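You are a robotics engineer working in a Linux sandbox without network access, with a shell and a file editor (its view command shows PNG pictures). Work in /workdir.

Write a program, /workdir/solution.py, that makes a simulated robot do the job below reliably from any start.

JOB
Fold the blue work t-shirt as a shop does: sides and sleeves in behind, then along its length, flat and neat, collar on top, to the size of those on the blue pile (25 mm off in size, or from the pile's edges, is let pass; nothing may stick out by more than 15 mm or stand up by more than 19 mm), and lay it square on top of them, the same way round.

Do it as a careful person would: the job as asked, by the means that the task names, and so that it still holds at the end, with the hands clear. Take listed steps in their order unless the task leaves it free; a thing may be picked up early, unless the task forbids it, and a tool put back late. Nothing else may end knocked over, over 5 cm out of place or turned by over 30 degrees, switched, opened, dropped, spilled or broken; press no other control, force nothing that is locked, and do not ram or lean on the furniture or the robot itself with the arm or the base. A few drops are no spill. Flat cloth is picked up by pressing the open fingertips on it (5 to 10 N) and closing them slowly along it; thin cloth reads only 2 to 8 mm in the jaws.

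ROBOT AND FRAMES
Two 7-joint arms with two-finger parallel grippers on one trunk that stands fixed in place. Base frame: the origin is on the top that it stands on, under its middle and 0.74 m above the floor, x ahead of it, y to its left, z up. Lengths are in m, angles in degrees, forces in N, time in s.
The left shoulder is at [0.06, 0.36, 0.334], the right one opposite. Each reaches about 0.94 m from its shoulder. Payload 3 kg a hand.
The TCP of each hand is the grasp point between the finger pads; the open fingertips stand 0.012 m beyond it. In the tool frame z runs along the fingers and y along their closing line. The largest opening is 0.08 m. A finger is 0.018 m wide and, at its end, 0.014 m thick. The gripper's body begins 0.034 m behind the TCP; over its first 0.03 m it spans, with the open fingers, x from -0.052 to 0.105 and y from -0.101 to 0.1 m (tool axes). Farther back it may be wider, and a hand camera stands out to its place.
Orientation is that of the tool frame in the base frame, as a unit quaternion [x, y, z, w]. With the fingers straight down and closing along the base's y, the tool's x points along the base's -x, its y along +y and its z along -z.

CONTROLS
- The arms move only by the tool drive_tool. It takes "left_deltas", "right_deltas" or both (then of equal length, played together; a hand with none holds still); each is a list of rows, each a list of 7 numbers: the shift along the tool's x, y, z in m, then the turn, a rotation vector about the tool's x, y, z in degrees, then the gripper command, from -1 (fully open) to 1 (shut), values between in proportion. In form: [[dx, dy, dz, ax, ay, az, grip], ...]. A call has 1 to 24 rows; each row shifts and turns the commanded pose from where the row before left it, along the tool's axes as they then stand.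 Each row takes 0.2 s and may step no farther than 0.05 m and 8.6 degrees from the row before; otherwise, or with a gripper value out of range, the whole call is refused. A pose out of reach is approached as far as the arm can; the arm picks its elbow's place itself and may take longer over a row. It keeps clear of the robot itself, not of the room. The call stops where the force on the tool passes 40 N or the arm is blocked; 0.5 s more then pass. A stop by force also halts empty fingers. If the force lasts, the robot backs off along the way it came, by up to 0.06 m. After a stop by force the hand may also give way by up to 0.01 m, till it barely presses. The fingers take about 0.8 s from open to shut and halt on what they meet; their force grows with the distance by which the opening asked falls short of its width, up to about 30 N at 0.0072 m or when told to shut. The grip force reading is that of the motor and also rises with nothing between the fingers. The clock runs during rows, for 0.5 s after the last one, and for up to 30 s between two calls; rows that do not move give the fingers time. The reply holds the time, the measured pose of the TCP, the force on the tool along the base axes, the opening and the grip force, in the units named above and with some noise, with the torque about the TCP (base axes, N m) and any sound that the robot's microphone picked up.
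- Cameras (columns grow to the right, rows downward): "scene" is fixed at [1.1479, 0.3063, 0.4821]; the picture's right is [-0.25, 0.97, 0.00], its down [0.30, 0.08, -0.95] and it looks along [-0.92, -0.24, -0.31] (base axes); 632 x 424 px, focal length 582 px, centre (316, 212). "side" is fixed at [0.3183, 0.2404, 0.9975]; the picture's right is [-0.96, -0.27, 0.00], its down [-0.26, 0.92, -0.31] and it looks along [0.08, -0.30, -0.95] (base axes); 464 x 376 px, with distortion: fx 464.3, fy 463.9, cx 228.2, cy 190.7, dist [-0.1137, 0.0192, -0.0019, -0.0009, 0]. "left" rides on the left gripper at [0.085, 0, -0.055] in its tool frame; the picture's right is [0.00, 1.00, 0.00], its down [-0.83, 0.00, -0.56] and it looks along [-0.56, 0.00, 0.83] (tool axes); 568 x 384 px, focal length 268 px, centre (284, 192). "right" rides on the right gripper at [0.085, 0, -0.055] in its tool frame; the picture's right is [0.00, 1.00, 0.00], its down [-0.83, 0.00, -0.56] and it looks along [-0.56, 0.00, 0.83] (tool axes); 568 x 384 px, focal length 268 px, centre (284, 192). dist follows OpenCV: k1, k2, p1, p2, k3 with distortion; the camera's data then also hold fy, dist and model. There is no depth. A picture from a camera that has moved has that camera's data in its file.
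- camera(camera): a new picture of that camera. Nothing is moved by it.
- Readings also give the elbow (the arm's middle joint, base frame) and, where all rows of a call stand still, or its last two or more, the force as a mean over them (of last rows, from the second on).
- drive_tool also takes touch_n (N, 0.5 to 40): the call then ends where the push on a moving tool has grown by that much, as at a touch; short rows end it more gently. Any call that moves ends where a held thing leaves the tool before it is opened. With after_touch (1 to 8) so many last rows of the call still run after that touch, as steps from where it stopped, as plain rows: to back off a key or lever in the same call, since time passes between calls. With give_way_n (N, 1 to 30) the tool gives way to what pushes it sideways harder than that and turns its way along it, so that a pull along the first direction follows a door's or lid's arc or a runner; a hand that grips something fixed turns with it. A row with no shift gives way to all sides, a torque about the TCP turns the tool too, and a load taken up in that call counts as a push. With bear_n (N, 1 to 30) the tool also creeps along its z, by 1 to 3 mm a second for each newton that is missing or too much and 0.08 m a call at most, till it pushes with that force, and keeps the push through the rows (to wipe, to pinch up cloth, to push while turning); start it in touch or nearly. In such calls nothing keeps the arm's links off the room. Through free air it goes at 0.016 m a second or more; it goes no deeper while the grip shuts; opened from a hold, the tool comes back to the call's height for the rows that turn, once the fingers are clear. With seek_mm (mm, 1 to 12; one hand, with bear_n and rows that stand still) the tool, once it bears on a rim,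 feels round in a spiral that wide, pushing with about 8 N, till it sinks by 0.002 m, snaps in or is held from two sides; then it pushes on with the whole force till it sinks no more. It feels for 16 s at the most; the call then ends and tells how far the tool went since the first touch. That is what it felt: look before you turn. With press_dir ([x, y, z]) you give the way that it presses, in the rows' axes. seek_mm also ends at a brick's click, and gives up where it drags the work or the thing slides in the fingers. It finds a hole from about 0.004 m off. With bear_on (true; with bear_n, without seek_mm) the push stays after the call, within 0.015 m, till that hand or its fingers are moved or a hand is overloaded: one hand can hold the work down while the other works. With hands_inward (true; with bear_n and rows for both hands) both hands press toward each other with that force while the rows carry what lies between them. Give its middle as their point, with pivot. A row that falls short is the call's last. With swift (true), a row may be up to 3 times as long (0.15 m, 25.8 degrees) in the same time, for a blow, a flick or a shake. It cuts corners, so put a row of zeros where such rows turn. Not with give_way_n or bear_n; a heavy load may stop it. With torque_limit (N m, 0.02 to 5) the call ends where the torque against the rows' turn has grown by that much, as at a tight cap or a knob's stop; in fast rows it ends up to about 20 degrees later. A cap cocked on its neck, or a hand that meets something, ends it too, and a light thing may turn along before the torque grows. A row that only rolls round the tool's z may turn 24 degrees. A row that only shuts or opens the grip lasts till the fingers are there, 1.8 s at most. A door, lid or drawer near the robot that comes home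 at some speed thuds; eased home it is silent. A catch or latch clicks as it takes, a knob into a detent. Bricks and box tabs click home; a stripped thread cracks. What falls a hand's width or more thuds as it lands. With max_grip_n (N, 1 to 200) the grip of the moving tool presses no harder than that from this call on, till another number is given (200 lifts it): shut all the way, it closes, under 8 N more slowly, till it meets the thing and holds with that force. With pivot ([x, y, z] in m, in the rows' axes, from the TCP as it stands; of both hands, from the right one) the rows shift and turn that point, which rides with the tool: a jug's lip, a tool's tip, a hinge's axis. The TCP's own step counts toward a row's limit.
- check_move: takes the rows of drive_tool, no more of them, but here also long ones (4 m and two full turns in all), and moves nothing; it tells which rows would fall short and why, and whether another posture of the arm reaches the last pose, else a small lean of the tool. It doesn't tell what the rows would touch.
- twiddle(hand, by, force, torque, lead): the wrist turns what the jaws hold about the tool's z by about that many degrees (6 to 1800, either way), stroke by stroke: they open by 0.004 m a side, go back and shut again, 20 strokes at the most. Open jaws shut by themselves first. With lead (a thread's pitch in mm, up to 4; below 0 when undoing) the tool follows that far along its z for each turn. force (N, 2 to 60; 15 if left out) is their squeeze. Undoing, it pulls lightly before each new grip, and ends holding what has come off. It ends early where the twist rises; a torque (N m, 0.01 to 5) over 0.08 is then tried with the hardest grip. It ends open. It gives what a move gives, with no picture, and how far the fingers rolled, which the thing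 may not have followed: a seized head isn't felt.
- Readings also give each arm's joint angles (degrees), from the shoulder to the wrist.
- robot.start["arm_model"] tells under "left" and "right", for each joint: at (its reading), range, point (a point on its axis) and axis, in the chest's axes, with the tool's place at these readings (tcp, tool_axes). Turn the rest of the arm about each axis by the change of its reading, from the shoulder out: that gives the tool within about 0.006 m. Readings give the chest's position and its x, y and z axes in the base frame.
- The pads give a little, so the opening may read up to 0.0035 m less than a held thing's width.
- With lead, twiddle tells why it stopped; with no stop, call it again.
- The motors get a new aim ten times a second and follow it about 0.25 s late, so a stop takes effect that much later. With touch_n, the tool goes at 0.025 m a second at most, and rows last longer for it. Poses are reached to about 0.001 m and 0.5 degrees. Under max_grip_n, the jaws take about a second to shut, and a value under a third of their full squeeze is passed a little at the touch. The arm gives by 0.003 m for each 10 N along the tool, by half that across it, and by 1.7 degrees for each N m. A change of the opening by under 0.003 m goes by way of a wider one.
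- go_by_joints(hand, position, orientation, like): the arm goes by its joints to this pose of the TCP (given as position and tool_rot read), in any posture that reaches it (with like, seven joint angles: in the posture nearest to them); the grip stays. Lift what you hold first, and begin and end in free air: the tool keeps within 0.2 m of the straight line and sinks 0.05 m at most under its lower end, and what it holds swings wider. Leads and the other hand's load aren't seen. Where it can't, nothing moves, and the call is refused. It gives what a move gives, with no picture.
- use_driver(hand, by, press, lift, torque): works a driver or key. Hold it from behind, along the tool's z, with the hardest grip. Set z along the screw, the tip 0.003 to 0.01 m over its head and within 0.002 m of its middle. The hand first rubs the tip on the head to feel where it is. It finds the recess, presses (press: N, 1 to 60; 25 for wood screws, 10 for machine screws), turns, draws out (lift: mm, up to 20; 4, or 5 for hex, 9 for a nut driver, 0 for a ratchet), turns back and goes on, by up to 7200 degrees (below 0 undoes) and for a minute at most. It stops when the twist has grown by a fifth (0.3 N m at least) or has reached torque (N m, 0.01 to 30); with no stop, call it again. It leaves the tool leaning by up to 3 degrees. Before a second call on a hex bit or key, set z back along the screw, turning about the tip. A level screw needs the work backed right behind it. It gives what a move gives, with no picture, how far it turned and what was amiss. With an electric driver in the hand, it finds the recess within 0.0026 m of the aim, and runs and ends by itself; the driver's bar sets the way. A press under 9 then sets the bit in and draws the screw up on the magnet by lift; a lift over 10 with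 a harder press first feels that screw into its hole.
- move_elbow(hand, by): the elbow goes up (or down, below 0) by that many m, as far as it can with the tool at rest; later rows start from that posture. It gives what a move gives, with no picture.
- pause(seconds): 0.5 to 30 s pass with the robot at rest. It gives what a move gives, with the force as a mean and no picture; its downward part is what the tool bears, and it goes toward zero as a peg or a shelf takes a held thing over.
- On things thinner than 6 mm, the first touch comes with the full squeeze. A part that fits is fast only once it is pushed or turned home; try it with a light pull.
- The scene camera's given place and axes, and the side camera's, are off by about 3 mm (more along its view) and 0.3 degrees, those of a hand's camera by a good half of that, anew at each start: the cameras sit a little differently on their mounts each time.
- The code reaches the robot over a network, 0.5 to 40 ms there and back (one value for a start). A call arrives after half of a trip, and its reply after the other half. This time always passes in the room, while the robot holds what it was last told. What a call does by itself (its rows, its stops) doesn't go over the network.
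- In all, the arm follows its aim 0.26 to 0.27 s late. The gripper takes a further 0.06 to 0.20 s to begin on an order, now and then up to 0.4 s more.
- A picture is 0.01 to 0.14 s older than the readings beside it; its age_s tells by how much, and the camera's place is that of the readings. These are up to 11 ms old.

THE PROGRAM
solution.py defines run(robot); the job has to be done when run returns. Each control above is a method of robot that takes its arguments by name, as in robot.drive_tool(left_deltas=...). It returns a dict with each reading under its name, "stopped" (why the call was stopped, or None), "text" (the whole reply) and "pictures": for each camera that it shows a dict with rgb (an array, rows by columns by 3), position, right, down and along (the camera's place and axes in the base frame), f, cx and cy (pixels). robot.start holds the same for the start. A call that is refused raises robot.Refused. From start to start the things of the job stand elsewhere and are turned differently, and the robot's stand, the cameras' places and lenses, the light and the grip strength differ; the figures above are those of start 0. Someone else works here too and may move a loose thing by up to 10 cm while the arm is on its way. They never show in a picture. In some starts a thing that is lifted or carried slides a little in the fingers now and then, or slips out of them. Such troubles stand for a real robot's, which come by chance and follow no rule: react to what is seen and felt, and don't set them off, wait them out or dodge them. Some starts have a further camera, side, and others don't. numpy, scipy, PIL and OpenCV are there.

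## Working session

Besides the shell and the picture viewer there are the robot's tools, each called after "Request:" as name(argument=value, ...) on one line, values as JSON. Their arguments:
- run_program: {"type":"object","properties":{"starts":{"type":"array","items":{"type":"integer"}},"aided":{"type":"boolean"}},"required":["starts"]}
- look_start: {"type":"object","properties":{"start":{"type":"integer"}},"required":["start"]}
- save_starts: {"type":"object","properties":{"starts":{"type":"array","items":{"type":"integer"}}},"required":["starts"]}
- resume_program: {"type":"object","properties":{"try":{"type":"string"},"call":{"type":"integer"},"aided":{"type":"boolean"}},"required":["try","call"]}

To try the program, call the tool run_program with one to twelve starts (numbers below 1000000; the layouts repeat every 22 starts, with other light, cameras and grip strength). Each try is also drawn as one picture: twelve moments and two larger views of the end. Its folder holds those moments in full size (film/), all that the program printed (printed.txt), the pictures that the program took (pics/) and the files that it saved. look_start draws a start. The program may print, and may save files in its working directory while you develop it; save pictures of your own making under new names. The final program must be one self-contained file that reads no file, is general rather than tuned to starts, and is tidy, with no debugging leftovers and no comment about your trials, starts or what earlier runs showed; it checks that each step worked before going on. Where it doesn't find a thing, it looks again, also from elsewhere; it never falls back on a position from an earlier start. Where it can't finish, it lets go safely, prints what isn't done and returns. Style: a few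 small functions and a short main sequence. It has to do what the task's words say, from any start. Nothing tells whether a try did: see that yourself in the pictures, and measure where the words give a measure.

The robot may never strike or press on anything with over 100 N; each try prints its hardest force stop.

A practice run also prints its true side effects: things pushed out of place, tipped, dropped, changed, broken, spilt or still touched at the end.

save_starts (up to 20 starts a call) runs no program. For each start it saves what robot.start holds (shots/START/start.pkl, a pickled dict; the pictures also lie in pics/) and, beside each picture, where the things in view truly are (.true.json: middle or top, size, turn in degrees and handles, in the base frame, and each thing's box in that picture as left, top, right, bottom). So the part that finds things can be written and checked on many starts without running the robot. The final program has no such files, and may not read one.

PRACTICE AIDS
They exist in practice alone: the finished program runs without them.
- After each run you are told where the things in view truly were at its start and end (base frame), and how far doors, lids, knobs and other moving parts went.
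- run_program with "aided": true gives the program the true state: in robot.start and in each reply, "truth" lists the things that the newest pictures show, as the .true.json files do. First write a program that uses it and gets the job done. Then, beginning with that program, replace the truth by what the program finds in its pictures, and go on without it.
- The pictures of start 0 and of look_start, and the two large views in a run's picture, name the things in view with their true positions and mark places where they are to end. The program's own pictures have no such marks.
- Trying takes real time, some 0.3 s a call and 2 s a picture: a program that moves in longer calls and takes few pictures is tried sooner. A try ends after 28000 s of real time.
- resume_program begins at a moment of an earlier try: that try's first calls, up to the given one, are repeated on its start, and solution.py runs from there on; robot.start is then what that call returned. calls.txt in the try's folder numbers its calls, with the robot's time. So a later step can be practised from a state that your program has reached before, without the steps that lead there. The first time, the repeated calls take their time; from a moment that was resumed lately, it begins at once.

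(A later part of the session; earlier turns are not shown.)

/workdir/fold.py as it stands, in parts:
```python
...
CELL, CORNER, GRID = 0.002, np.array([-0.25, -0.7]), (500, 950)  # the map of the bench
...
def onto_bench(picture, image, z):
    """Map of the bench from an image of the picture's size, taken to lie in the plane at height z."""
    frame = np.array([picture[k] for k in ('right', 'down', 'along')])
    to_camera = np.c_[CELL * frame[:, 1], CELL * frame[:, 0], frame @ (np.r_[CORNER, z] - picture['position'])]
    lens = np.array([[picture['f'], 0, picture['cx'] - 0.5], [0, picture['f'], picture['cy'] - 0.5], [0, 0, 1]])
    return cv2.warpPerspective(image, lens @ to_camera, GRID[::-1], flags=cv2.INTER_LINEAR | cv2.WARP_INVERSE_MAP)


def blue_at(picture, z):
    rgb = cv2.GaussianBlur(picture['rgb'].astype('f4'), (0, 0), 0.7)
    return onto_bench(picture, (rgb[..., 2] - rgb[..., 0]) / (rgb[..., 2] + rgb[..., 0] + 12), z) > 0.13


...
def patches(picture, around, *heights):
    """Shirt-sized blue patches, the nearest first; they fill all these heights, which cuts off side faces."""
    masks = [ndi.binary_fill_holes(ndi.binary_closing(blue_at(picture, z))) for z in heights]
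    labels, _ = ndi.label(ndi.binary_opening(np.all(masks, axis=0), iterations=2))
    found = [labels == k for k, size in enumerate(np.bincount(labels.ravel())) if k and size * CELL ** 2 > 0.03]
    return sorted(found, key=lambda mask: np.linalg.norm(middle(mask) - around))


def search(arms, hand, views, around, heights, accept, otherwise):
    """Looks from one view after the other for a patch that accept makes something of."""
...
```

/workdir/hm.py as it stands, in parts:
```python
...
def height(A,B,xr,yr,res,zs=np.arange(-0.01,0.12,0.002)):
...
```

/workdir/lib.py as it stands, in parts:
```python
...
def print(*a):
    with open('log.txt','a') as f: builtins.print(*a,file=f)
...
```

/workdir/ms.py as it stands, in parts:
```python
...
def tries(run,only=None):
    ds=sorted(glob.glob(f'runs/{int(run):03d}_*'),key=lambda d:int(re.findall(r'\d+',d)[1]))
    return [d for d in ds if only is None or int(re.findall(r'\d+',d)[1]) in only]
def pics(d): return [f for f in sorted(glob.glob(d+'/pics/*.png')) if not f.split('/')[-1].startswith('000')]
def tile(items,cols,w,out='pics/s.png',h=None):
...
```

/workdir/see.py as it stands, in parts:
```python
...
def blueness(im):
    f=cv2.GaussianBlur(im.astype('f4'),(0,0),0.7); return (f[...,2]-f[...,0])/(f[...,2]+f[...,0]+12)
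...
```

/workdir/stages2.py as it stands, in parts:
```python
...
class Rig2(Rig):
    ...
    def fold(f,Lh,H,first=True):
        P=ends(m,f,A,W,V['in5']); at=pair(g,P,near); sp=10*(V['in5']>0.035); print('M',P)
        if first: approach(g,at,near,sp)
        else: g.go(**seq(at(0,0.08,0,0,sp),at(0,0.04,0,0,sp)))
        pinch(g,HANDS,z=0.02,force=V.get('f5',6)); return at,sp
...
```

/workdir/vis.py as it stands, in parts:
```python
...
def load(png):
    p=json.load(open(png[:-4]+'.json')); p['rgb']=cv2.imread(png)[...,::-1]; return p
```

View /workdir/pics/s5.png

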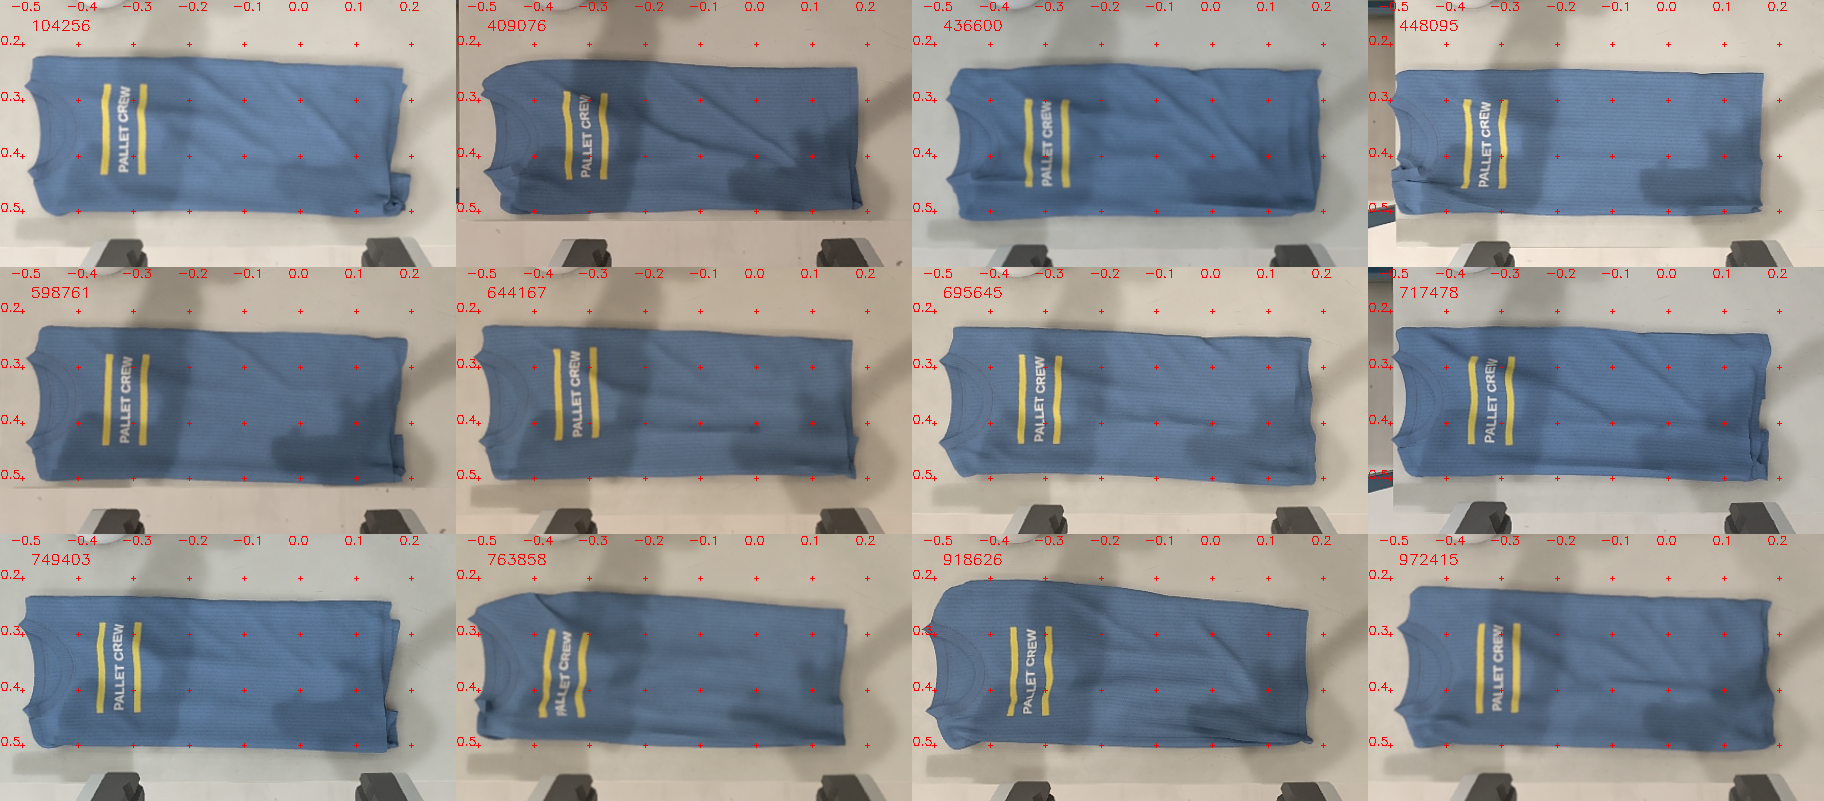

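View /workdir/pics/s3.png

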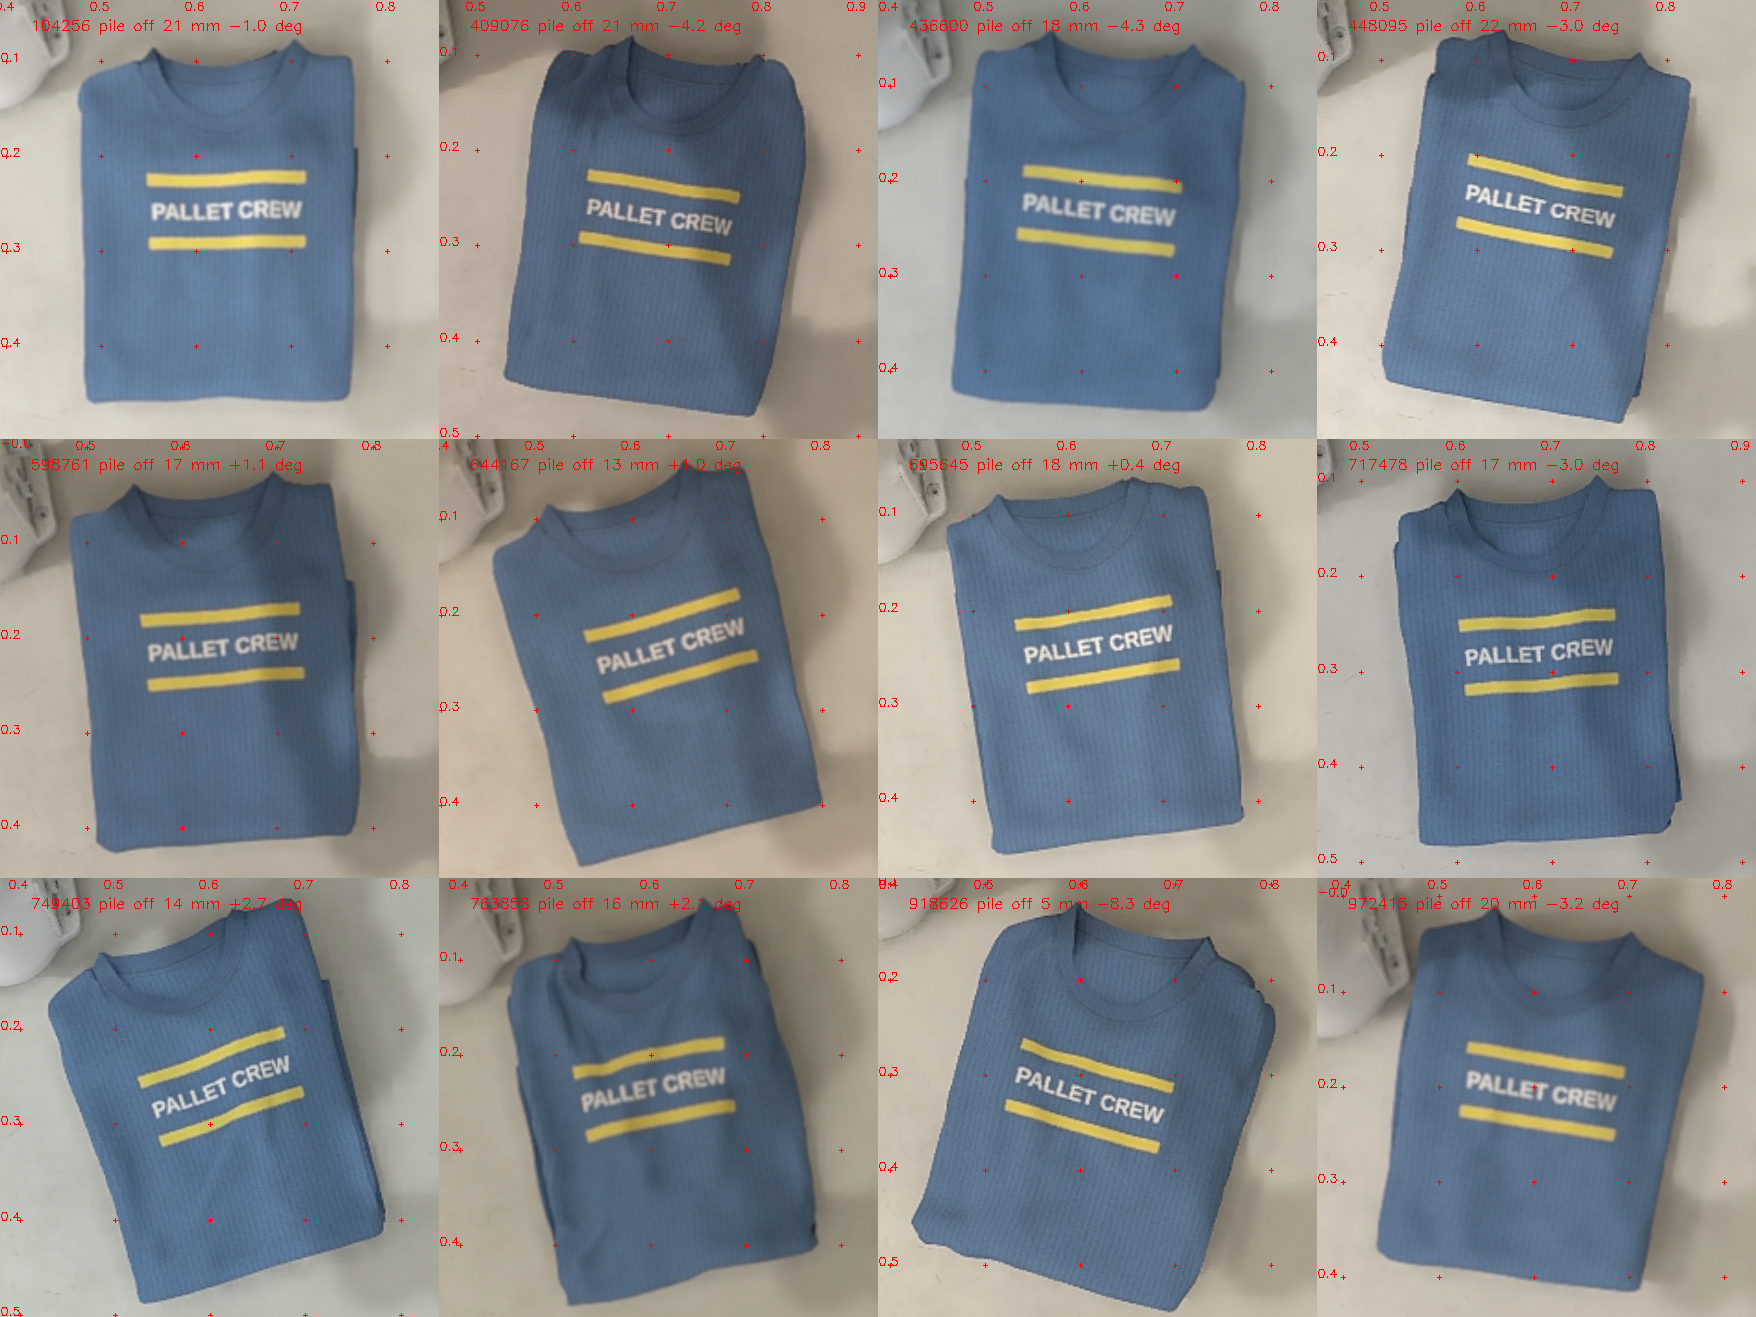

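```bash
cd /workdir; python - <<'E'
import ms,cv2,vis,fold,numpy as np
it=[]
for s in (448095,717478,918626,763858):
    P=ms.pics(ms.tries('033',[s])[0]); k=max(i for i,f in enumerate(P) if 'right' in f); i=[i for i,f in enumerate(P) if 'right' in f and i<k][-1]
    for j in (i+1,i+2,i+3):
        im=cv2.imread(P[j]); 
        if s in (448095,717478) and j==i+1:
            p=vis.load(P[i+2]); rgb=cv2.GaussianBlur(p['rgb'].astype('f4'),(0,0),0.7); b=(rgb[...,2]-rgb[...,0])/(rgb[...,2]+rgb[...,0]+12); im=cv2.imread(P[i+2]); im[b>0.13]=(0,0,255)
        it.append((f'{s} #{j}',im))
ms.tile(it,3,568)
E
sed -n 20,36p runs/033_start918626/calls.txt | tr '\n' ';'
```

```text
20 38.6 s drive_tool;21 41.5 s drive_tool;22 42.6 s drive_tool;23 45.7 s drive_tool;24 45.7 s camera;25 49.1 s drive_tool;26 50.2 s drive_tool;27 56.3 s drive_tool;28 59.6 s drive_tool;29 61.9 s drive_tool;30 64.8 s drive_tool;31 67.9 s drive_tool;32 69.4 s drive_tool;33 72.9 s drive_tool;34 73.0 s camera;35 77.5 s go_by_joints;36 80.4 s drive_tool;
```

View /workdir/pics/s.png

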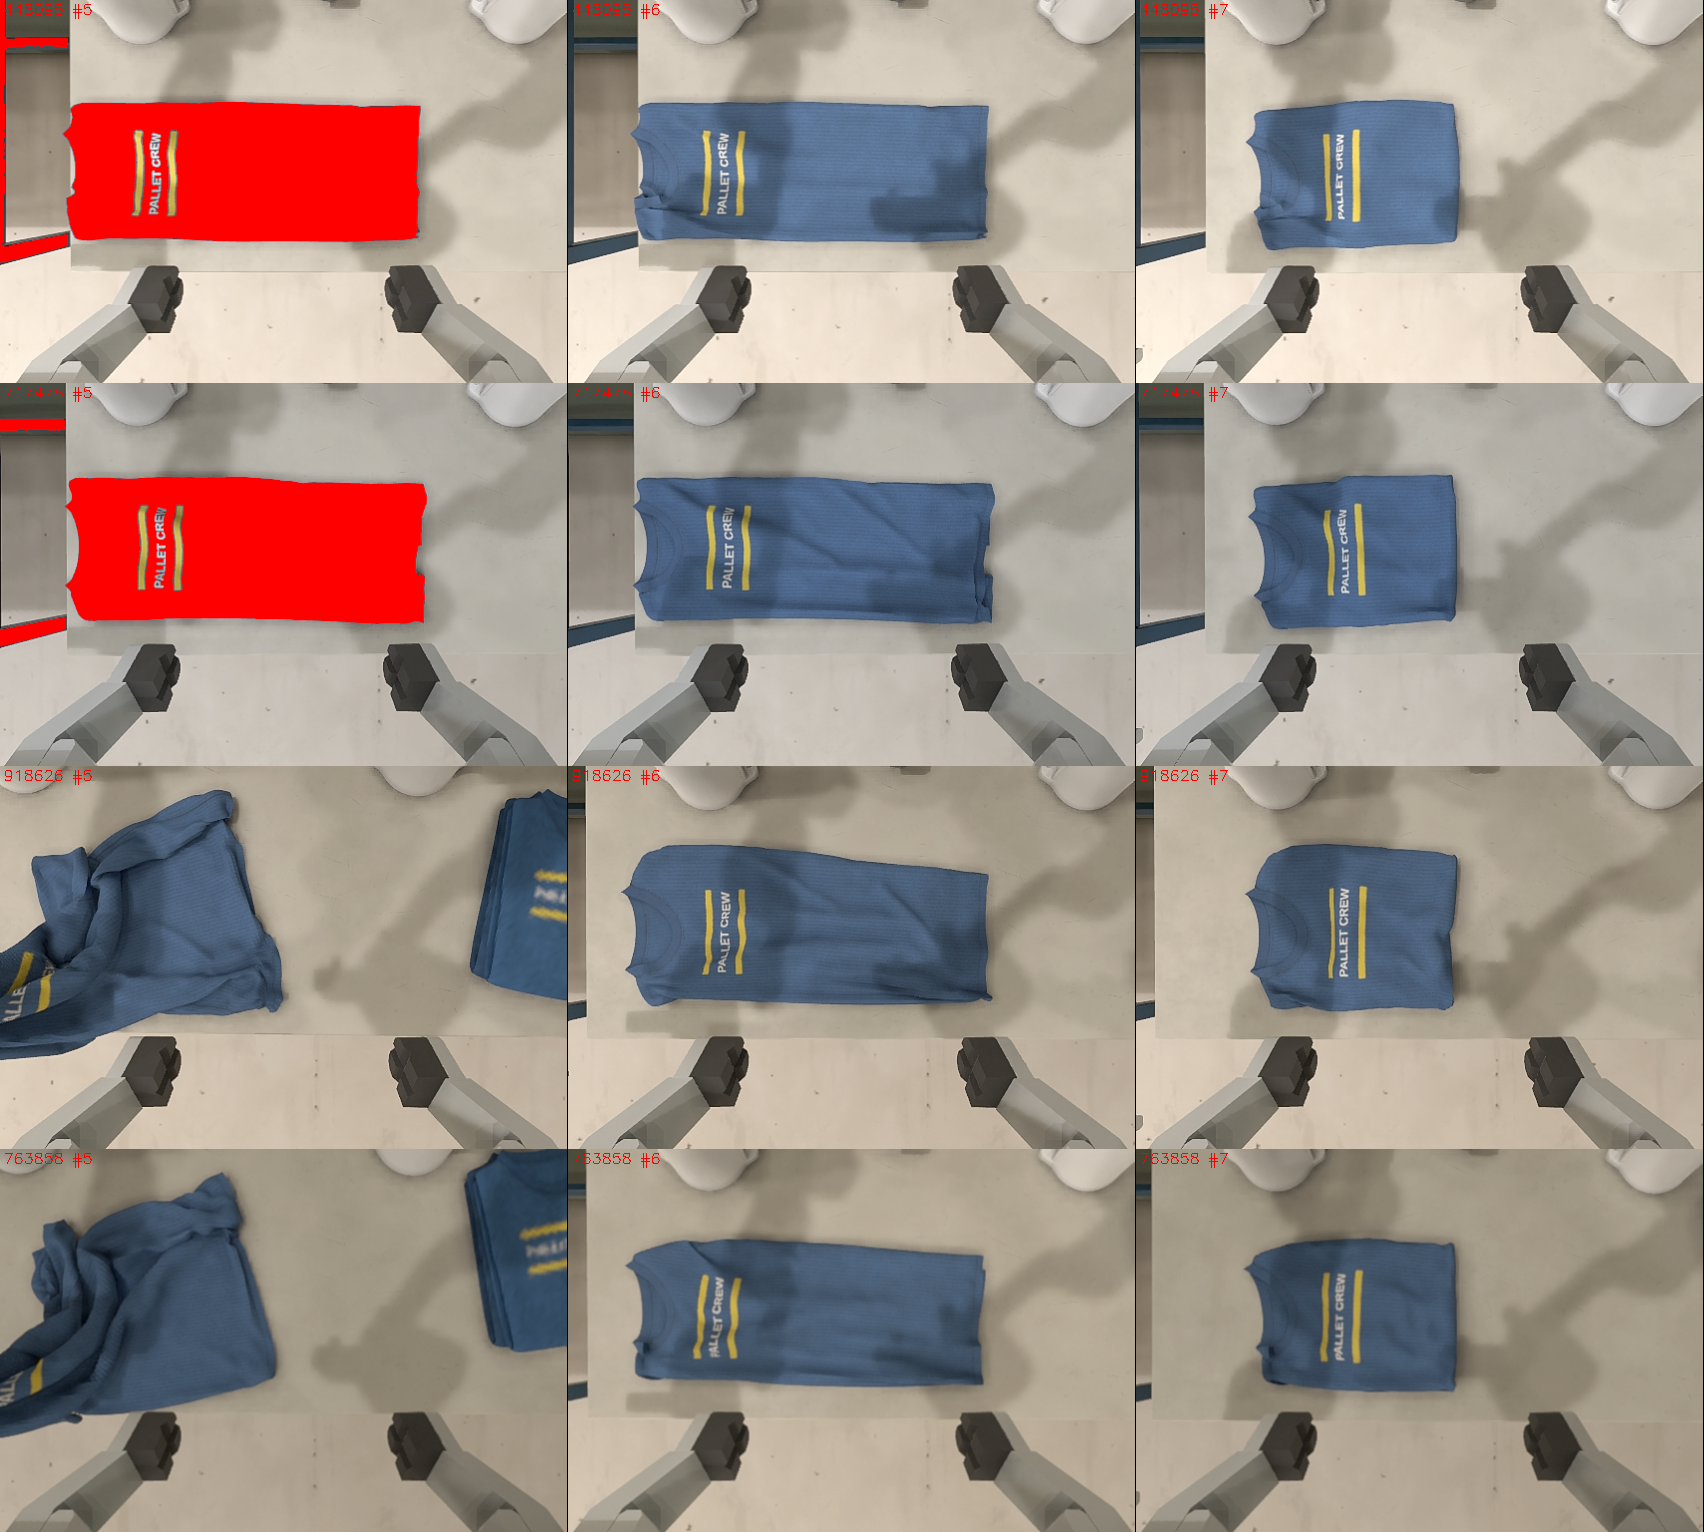

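```bash
cd /workdir; cat > legs.py <<'E'
import re,glob,cv2,numpy as np,vis,ms,fold
from scipy import ndimage as ndi
for run in ('026','027','028','029','030','031','032','033'):
  for d in ms.tries(run):
    s=int(d.split('start')[1]); P=ms.pics(d)
    if run=='033':
        k=max(i for i,f in enumerate(P) if 'right' in f); i=[i for i,f in enumerate(P) if 'right' in f and i<k][-1]+2
    else:
        try: b=re.findall(r'pic (\d+) left fold_length',open(d+'/log.txt').read())
        except OSError: continue
        if not b: continue
        i=int(b[0])
    p=vis.load(P[i]); raw=fold.blue_at(p,0.01); m=fold.patches(p,fold.WORK,0.01)[0]
    Y=np.indices(fold.GRID)[1]*fold.CELL+fold.CORNER[1]; other=raw&~ndi.binary_dilation(m,iterations=3)&(Y<-0.45); other=ndi.binary_opening(other,iterations=1)
    if other.sum()<50: continue
    rgb=fold.onto_bench(p,p['rgb'].astype('f4'),0.01); gap=ndi.distance_transform_edt(~m)[other].min()*2
    e=ndi.binary_erosion(m,iterations=2)&raw; med=np.median(rgb[e],0); o=rgb[ndi.binary_erosion(other)]
    if len(o): print(run,s,s%22,'gap',round(gap),'tips y',round(Y[m].min(),3),'shirt',med.round(),'B/med p0.1,p1',(np.percentile(rgb[e][:,2],[.1,1])/med[2]).round(2),'legs',np.median(o,0).round(),'B/med p50,p99',(np.percentile(o[:,2],[50,99])/med[2]).round(2))
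E
python legs.py
```

```text
026 0 0 gap 188 tips y -0.428 shirt [ 60.  81. 113.] B/med p0.1,p1 [0.53 0.6 ] legs [37. 52. 64.] B/med p50,p99 [0.56 0.6 ]
026 1 1 gap 69 tips y -0.452 shirt [ 64.  89. 122.] B/med p0.1,p1 [0.45 0.57] legs [38. 50. 59.] B/med p50,p99 [0.48 0.69]
026 2 2 gap 116 tips y -0.454 shirt [48. 64. 87.] B/med p0.1,p1 [0.47 0.56] legs [31. 43. 51.] B/med p50,p99 [0.58 0.71]
026 3 3 gap 160 tips y -0.398 shirt [42. 62. 89.] B/med p0.1,p1 [0.4  0.56] legs [24. 37. 45.] B/med p50,p99 [0.5  0.65]
026 4 4 gap 64 tips y -0.478 shirt [ 58.  85. 123.] B/med p0.1,p1 [0.48 0.58] legs [30. 43. 53.] B/med p50,p99 [0.44 0.61]
026 7 7 gap 215 tips y -0.396 shirt [ 53.  75. 103.] B/med p0.1,p1 [0.43 0.52] legs [36. 49. 58.] B/med p50,p99 [0.56 0.59]
026 8 8 gap 142 tips y -0.42 shirt [59. 77. 99.] B/med p0.1,p1 [0.44 0.56] legs [36. 48. 53.] B/med p50,p99 [0.54 0.6 ]
026 9 9 gap 95 tips y -0.466 shirt [ 64.  83. 109.] B/med p0.1,p1 [0.39 0.54] legs [43. 56. 63.] B/med p50,p99 [0.58 0.6 ]
026 10 10 gap 204 tips y -0.396 shirt [ 44.  69. 104.] B/med p0.1,p1 [0.42 0.54] legs [29. 47. 61.] B/med p50,p99 [0.59 0.67]
026 11 11 gap 190 tips y -0.362 shirt [38. 54. 76.] B/med p0.1,p1 [0.46 0.61] legs [22. 34. 42.] B/med p50,p99 [0.55 0.64]
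026 16 16 gap 205 tips y -0.41 shirt [38. 56. 82.] B/med p0.1,p1 [0.41 0.52] legs [23. 36. 44.] B/med p50,p99 [0.54 0.57]
027 0 0 gap 123 tips y -0.484 shirt [ 55.  75. 104.] B/med p0.1,p1 [0.41 0.52] legs [32. 46. 56.] B/med p50,p99 [0.53 0.57]
027 1 1 gap 23 tips y -0.492 shirt [ 64.  89. 122.] B/med p0.1,p1 [0.55 0.65] legs [39. 52. 61.] B/med p50,p99 [0.5  0.67]
027 2 2 gap 50 tips y -0.518 shirt [49. 65. 89.] B/med p0.1,p1 [0.53 0.58] legs [31. 42. 50.] B/med p50,p99 [0.56 0.6 ]
027 3 3 gap 61 tips y -0.49 shirt [42. 63. 90.] B/med p0.1,p1 [0.5 0.6] legs [23. 36. 45.] B/med p50,p99 [0.5  0.58]
027 4 4 gap 43 tips y -0.484 shirt [ 58.  84. 121.] B/med p0.1,p1 [0.46 0.62] legs [30. 44. 55.] B/med p50,p99 [0.45 0.61]
027 6 6 gap 119 tips y -0.498 shirt [ 57.  77. 104.] B/med p0.1,p1 [0.44 0.55] legs [37. 48. 55.] B/med p50,p99 [0.53 0.55]
027 7 7 gap 161 tips y -0.452 shirt [50. 70. 98.] B/med p0.1,p1 [0.43 0.55] legs [31. 44. 52.] B/med p50,p99 [0.53 0.56]
027 8 8 gap 78 tips y -0.472 shirt [ 68.  88. 113.] B/med p0.1,p1 [0.48 0.59] legs [41. 54. 60.] B/med p50,p99 [0.53 0.56]
027 9 9 gap 82 tips y -0.474 shirt [ 61.  80. 104.] B/med p0.1,p1 [0.53 0.63] legs [39. 52. 59.] B/med p50,p99 [0.56 0.66]
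027 10 10 gap 140 tips y -0.464 shirt [ 45.  71. 107.] B/med p0.1,p1 [0.37 0.54] legs [30. 48. 62.] B/med p50,p99 [0.58 0.61]
027 11 11 gap 57 tips y -0.5 shirt [44. 62. 86.] B/med p0.1,p1 [0.57 0.63] legs [27. 39. 47.] B/med p50,p99 [0.55 0.66]
027 16 16 gap 152 tips y -0.476 shirt [39. 59. 84.] B/med p0.1,p1 [0.47 0.56] legs [25. 37. 45.] B/med p50,p99 [0.54 0.58]
029 5 5 gap 107 tips y -0.504 shirt [ 56.  75. 103.] B/med p0.1,p1 [0.5  0.65] legs [34. 46. 55.] B/med p50,p99 [0.53 0.65]
029 9 9 gap 71 tips y -0.482 shirt [ 59.  77. 101.] B/med p0.1,p1 [0.55 0.64] legs [38. 51. 58.] B/med p50,p99 [0.57 0.6 ]
029 12 12 gap 138 tips y -0.47 shirt [51. 66. 88.] B/med p0.1,p1 [0.31 0.39] legs [32. 41. 46.] B/med p50,p99 [0.52 0.55]
029 13 13 gap 110 tips y -0.496 shirt [51. 71. 96.] B/med p0.1,p1 [0.51 0.63] legs [30. 43. 51.] B/med p50,p99 [0.53 0.56]
029 14 14 gap 25 tips y -0.492 shirt [40. 58. 87.] B/med p0.1,p1 [0.39 0.55] legs [25. 36. 46.] B/med p50,p99 [0.53 0.59]
029 15 15 gap 125 tips y -0.49 shirt [ 49.  70. 103.] B/med p0.1,p1 [0.53 0.6 ] legs [30. 42. 53.] B/med p50,p99 [0.51 0.71]
029 16 16 gap 132 tips y -0.488 shirt [43. 63. 90.] B/med p0.1,p1 [0.43 0.52] legs [28. 40. 49.] B/med p50,p99 [0.54 0.62]
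029 17 17 gap 123 tips y -0.496 shirt [49. 68. 97.] B/med p0.1,p1 [0.49 0.64] legs [31. 44. 53.] B/med p50,p99 [0.55 0.72]
029 18 18 gap 120 tips y -0.486 shirt [46. 67. 91.] B/med p0.1,p1 [0.47 0.55] legs [26. 38. 44.] B/med p50,p99 [0.48 0.51]
029 19 19 gap 116 tips y -0.492 shirt [ 52.  75. 106.] B/med p0.1,p1 [0.56 0.62] legs [33. 47. 56.] B/med p50,p99 [0.53 0.58]
029 20 20 gap 130 tips y -0.482 shirt [ 59.  81. 109.] B/med p0.1,p1 [0.53 0.6 ] legs [38. 50. 57.] B/med p50,p99 [0.52 0.54]
029 21 21 gap 30 tips y -0.496 shirt [49. 69. 96.] B/med p0.1,p1 [0.32 0.47] legs [33. 46. 54.] B/med p50,p99 [0.56 0.66]
030 91016 2 gap 58 tips y -0.49 shirt [ 54.  74. 101.] B/med p0.1,p1 [0.5  0.64] legs [35. 49. 58.] B/med p50,p99 [0.57 0.62]
030 135387 21 gap 15 tips y -0.502 shirt [ 54.  76. 103.] B/med p0.1,p1 [0.52 0.62] legs [36. 50. 59.] B/med p50,p99 [0.57 0.78]
030 170042 4 gap 40 tips y -0.482 shirt [48. 66. 87.] B/med p0.1,p1 [0.44 0.56] legs [29. 40. 45.] B/med p50,p99 [0.51 0.55]
030 193754 0 gap 122 tips y -0.482 shirt [51. 69. 93.] B/med p0.1,p1 [0.56 0.61] legs [30. 42. 47.] B/med p50,p99 [0.51 0.54]
030 302756 14 gap 32 tips y -0.478 shirt [ 54.  76. 105.] B/med p0.1,p1 [0.42 0.48] legs [34. 47. 55.] B/med p50,p99 [0.52 0.58]
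030 367799 3 gap 51 tips y -0.5 shirt [52. 71. 92.] B/med p0.1,p1 [0.45 0.62] legs [33. 46. 50.] B/med p50,p99 [0.55 0.63]
030 547371 11 gap 62 tips y -0.482 shirt [ 51.  75. 108.] B/med p0.1,p1 [0.47 0.55] legs [32. 49. 60.] B/med p50,p99 [0.56 0.65]
030 648105 7 gap 125 tips y -0.474 shirt [ 58.  80. 111.] B/med p0.1,p1 [0.35 0.5 ] legs [39. 51. 59.] B/med p50,p99 [0.54 0.58]
030 680930 8 gap 46 tips y -0.51 shirt [42. 62. 90.] B/med p0.1,p1 [0.48 0.64] legs [27. 41. 51.] B/med p50,p99 [0.57 0.62]
030 714346 6 gap 110 tips y -0.504 shirt [ 53.  76. 105.] B/med p0.1,p1 [0.38 0.51] legs [35. 49. 58.] B/med p50,p99 [0.55 0.64]
030 820711 1 gap 22 tips y -0.496 shirt [51. 69. 97.] B/med p0.1,p1 [0.38 0.56] legs [31. 41. 49.] B/med p50,p99 [0.5  0.57]
030 939498 10 gap 125 tips y -0.486 shirt [49. 65. 87.] B/med p0.1,p1 [0.34 0.43] legs [29. 39. 44.] B/med p50,p99 [0.51 0.54]
031 0 0 gap 104 tips y -0.512 shirt [ 58.  79. 111.] B/med p0.1,p1 [0.45 0.64] legs [34. 48. 59.] B/med p50,p99 [0.53 0.55]
031 1 1 gap 24 tips y -0.49 shirt [ 63.  88. 121.] B/med p0.1,p1 [0.55 0.66] legs [42. 58. 67.] B/med p50,p99 [0.56 0.7 ]
031 2 2 gap 56 tips y -0.5 shirt [ 56.  74. 101.] B/med p0.1,p1 [0.56 0.65] legs [37. 49. 58.] B/med p50,p99 [0.57 0.66]
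031 3 3 gap 43 tips y -0.506 shirt [43. 65. 92.] B/med p0.1,p1 [0.5  0.58] legs [23. 36. 44.] B/med p50,p99 [0.48 0.51]
031 4 4 gap 38 tips y -0.484 shirt [ 56.  82. 119.] B/med p0.1,p1 [0.36 0.52] legs [37. 53. 66.] B/med p50,p99 [0.56 0.61]
031 5 5 gap 113 tips y -0.494 shirt [ 55.  74. 101.] B/med p0.1,p1 [0.52 0.61] legs [33. 45. 53.] B/med p50,p99 [0.53 0.61]
031 6 6 gap 122 tips y -0.49 shirt [ 62.  83. 112.] B/med p0.1,p1 [0.45 0.53] legs [40. 52. 60.] B/med p50,p99 [0.53 0.55]
031 7 7 gap 117 tips y -0.494 shirt [ 52.  73. 101.] B/med p0.1,p1 [0.4  0.52] legs [32. 44. 52.] B/med p50,p99 [0.52 0.54]
031 8 8 gap 56 tips y -0.502 shirt [56. 73. 95.] B/med p0.1,p1 [0.5  0.55] legs [34. 44. 49.] B/med p50,p99 [0.52 0.55]
031 9 9 gap 56 tips y -0.496 shirt [ 66.  86. 112.] B/med p0.1,p1 [0.61 0.69] legs [42. 57. 64.] B/med p50,p99 [0.58 0.61]
031 10 10 gap 122 tips y -0.48 shirt [ 48.  75. 113.] B/med p0.1,p1 [0.32 0.46] legs [33. 50. 65.] B/med p50,p99 [0.58 0.68]
031 11 11 gap 51 tips y -0.5 shirt [42. 60. 82.] B/med p0.1,p1 [0.58 0.66] legs [26. 38. 46.] B/med p50,p99 [0.55 0.64]
032 51552 6 gap 129 tips y -0.48 shirt [48. 64. 88.] B/med p0.1,p1 [0.49 0.61] legs [31. 42. 49.] B/med p50,p99 [0.56 0.59]
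032 81581 5 gap 125 tips y -0.482 shirt [ 61.  82. 113.] B/med p0.1,p1 [0.41 0.56] legs [38. 52. 61.] B/med p50,p99 [0.54 0.58]
032 122420 12 gap 110 tips y -0.494 shirt [54. 73. 97.] B/med p0.1,p1 [0.53 0.62] legs [30. 41. 46.] B/med p50,p99 [0.48 0.51]
032 132097 9 gap 53 tips y -0.498 shirt [50. 73. 99.] B/med p0.1,p1 [0.48 0.52] legs [30. 43. 49.] B/med p50,p99 [0.5  0.56]
032 243841 15 gap 126 tips y -0.488 shirt [ 60.  80. 107.] B/med p0.1,p1 [0.45 0.53] legs [38. 49. 56.] B/med p50,p99 [0.53 0.55]
032 306018 20 gap 120 tips y -0.484 shirt [ 53.  75. 105.] B/med p0.1,p1 [0.5  0.53] legs [31. 43. 51.] B/med p50,p99 [0.49 0.51]
032 362776 18 gap 119 tips y -0.492 shirt [45. 65. 94.] B/med p0.1,p1 [0.39 0.5 ] legs [28. 41. 52.] B/med p50,p99 [0.55 0.68]
032 444329 17 gap 120 tips y -0.494 shirt [ 56.  76. 105.] B/med p0.1,p1 [0.54 0.59] legs [34. 45. 53.] B/med p50,p99 [0.51 0.53]
032 520621 13 gap 121 tips y -0.492 shirt [ 55.  77. 111.] B/med p0.1,p1 [0.43 0.6 ] legs [33. 48. 61.] B/med p50,p99 [0.55 0.61]
032 873705 19 gap 136 tips y -0.482 shirt [49. 68. 95.] B/med p0.1,p1 [0.39 0.52] legs [34. 46. 55.] B/med p50,p99 [0.58 0.6 ]
032 874920 2 gap 51 tips y -0.516 shirt [ 58.  81. 116.] B/med p0.1,p1 [0.5  0.61] legs [37. 52. 63.] B/med p50,p99 [0.55 0.66]
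032 965662 16 gap 132 tips y -0.482 shirt [51. 70. 97.] B/med p0.1,p1 [0.49 0.58] legs [36. 47. 56.] B/med p50,p99 [0.57 0.59]
033 104256 20 gap 123 tips y -0.492 shirt [ 59.  82. 116.] B/med p0.1,p1 [0.44 0.65] legs [37. 52. 63.] B/med p50,p99 [0.55 0.75]
033 409076 8 gap 65 tips y -0.49 shirt [42. 56. 77.] B/med p0.1,p1 [0.4  0.54] legs [25. 33. 39.] B/med p50,p99 [0.51 0.54]
033 436600 10 gap 129 tips y -0.476 shirt [42. 64. 94.] B/med p0.1,p1 [0.49 0.58] legs [27. 42. 54.] B/med p50,p99 [0.57 0.68]
033 448095 21 gap 12 tips y -0.502 shirt [ 61.  85. 118.] B/med p0.1,p1 [0.44 0.54] legs [39. 49. 57.] B/med p50,p99 [0.48 0.57]
033 598761 9 gap 65 tips y -0.488 shirt [47. 64. 88.] B/med p0.1,p1 [0.4  0.53] legs [27. 37. 43.] B/med p50,p99 [0.49 0.52]
033 644167 7 gap 123 tips y -0.502 shirt [48. 62. 81.] B/med p0.1,p1 [0.5  0.58] legs [30. 39. 44.] B/med p50,p99 [0.54 0.56]
033 695645 5 gap 114 tips y -0.486 shirt [ 55.  75. 102.] B/med p0.1,p1 [0.58 0.66] legs [32. 44. 51.] B/med p50,p99 [0.51 0.53]
033 717478 14 gap 28 tips y -0.494 shirt [ 47.  68. 100.] B/med p0.1,p1 [0.49 0.61] legs [31. 45. 56.] B/med p50,p99 [0.56 0.61]
033 749403 17 gap 114 tips y -0.504 shirt [ 47.  71. 104.] B/med p0.1,p1 [0.42 0.65] legs [29. 45. 57.] B/med p50,p99 [0.55 0.7 ]
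033 763858 18 gap 103 tips y -0.512 shirt [47. 65. 86.] B/med p0.1,p1 [0.44 0.58] legs [30. 40. 46.] B/med p50,p99 [0.53 0.56]
033 918626 16 gap 105 tips y -0.514 shirt [47. 64. 87.] B/med p0.1,p1 [0.42 0.56] legs [32. 42. 49.] B/med p50,p99 [0.56 0.59]
033 972415 15 gap 123 tips y -0.488 shirt [49. 67. 93.] B/med p0.1,p1 [0.5 0.6] legs [30. 42. 49.] B/med p50,p99 [0.53 0.56]
```

```bash
cd /workdir; cat > cal2.py <<'E'
import sys,re,cv2,numpy as np,vis,ms,hm,fold
from scipy import ndimage as ndi
from see import blueness
ims=[]
for run in sys.argv[1:]:
  for d in ms.tries(run):
    s=d.split('start')[1]; P=ms.pics(d); L=open(d+'/log.txt').read()
    m=re.search(r"pic (\d+) right check_stack:\d+ \('top', ([\d.]+)\)",L)
    if not m: continue
    k=int(m.group(1)); top=float(m.group(2))*1e3; xr,yr,res=(0.18,0.56),(-0.03,0.45),0.00105
    H,Tx=hm.height(vis.load(P[k]),vis.load(P[k+1]),xr,yr,res,np.arange(0.02,0.11,0.002))
    mk=ndi.binary_fill_holes(blueness(Tx[...,::-1])>0.13); e=ndi.binary_erosion(mk,iterations=8); Hm=ndi.median_filter(H,9)*1e3
    med,mx=np.median(Hm[e]),np.percentile(Hm[e],99.9); print(run,s,'true top',top,f'stereo med {med:.0f} max {mx:.0f} diff {mx-top:+.0f}  max-med {mx-med:.0f}')
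    h=cv2.applyColorMap(np.clip((Hm-39)/60*255,0,255).astype('u1'),cv2.COLORMAP_TURBO); h[~mk]=255; cv2.putText(h,f'{s} true {top:.0f} med {med:.0f} max {mx:.0f}',(30,16),0,.5,(0,0,0),1); ims.append(h)
ims=ims[-12:]
cv2.imwrite('pics/s.png',np.vstack([np.hstack(ims[i:i+4]) for i in range(0,len(ims)//4*4,4)]))
E
python cal2.py 030 031
```

```text
030 135387 true top 74.0 stereo med 60 max 103 diff +29  max-med 43
030 170042 true top 82.0 stereo med 56 max 108 diff +26  max-med 52
030 193754 true top 78.0 stereo med 64 max 108 diff +30  max-med 44
030 302756 true top 81.0 stereo med 62 max 105 diff +24  max-med 43
030 367799 true top 83.0 stereo med 59 max 108 diff +25  max-med 49
030 547371 true top 77.0 stereo med 62 max 101 diff +24  max-med 39
030 648105 true top 79.0 stereo med 59 max 107 diff +28  max-med 49
030 680930 true top 82.0 stereo med 57 max 108 diff +26  max-med 51
030 714346 true top 78.0 stereo med 56 max 108 diff +30  max-med 52
030 820711 true top 77.0 stereo med 60 max 108 diff +31  max-med 48
030 939498 true top 78.0 stereo med 62 max 108 diff +30  max-med 46
031 0 true top 71.0 stereo med 54 max 107 diff +36  max-med 53
031 1 true top 72.0 stereo med 60 max 106 diff +34  max-med 46
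031 2 true top 82.0 stereo med 64 max 78 diff -4  max-med 14
031 3 true top 69.0 stereo med 54 max 108 diff +39  max-med 54
031 4 true top 73.0 stereo med 56 max 70 diff -3  max-med 14
031 5 true top 79.0 stereo med 63 max 108 diff +29  max-med 45
031 6 true top 76.0 stereo med 66 max 108 diff +32  max-med 42
031 7 true top 74.0 stereo med 54 max 107 diff +33  max-med 53
031 8 true top 83.0 stereo med 68 max 102 diff +19  max-med 34
031 9 true top 68.0 stereo med 62 max 72 diff +4  max-med 10
031 10 true top 72.0 stereo med 62 max 108 diff +36  max-med 46
031 11 true top 88.0 stereo med 64 max 86 diff -2  max-med 22
```

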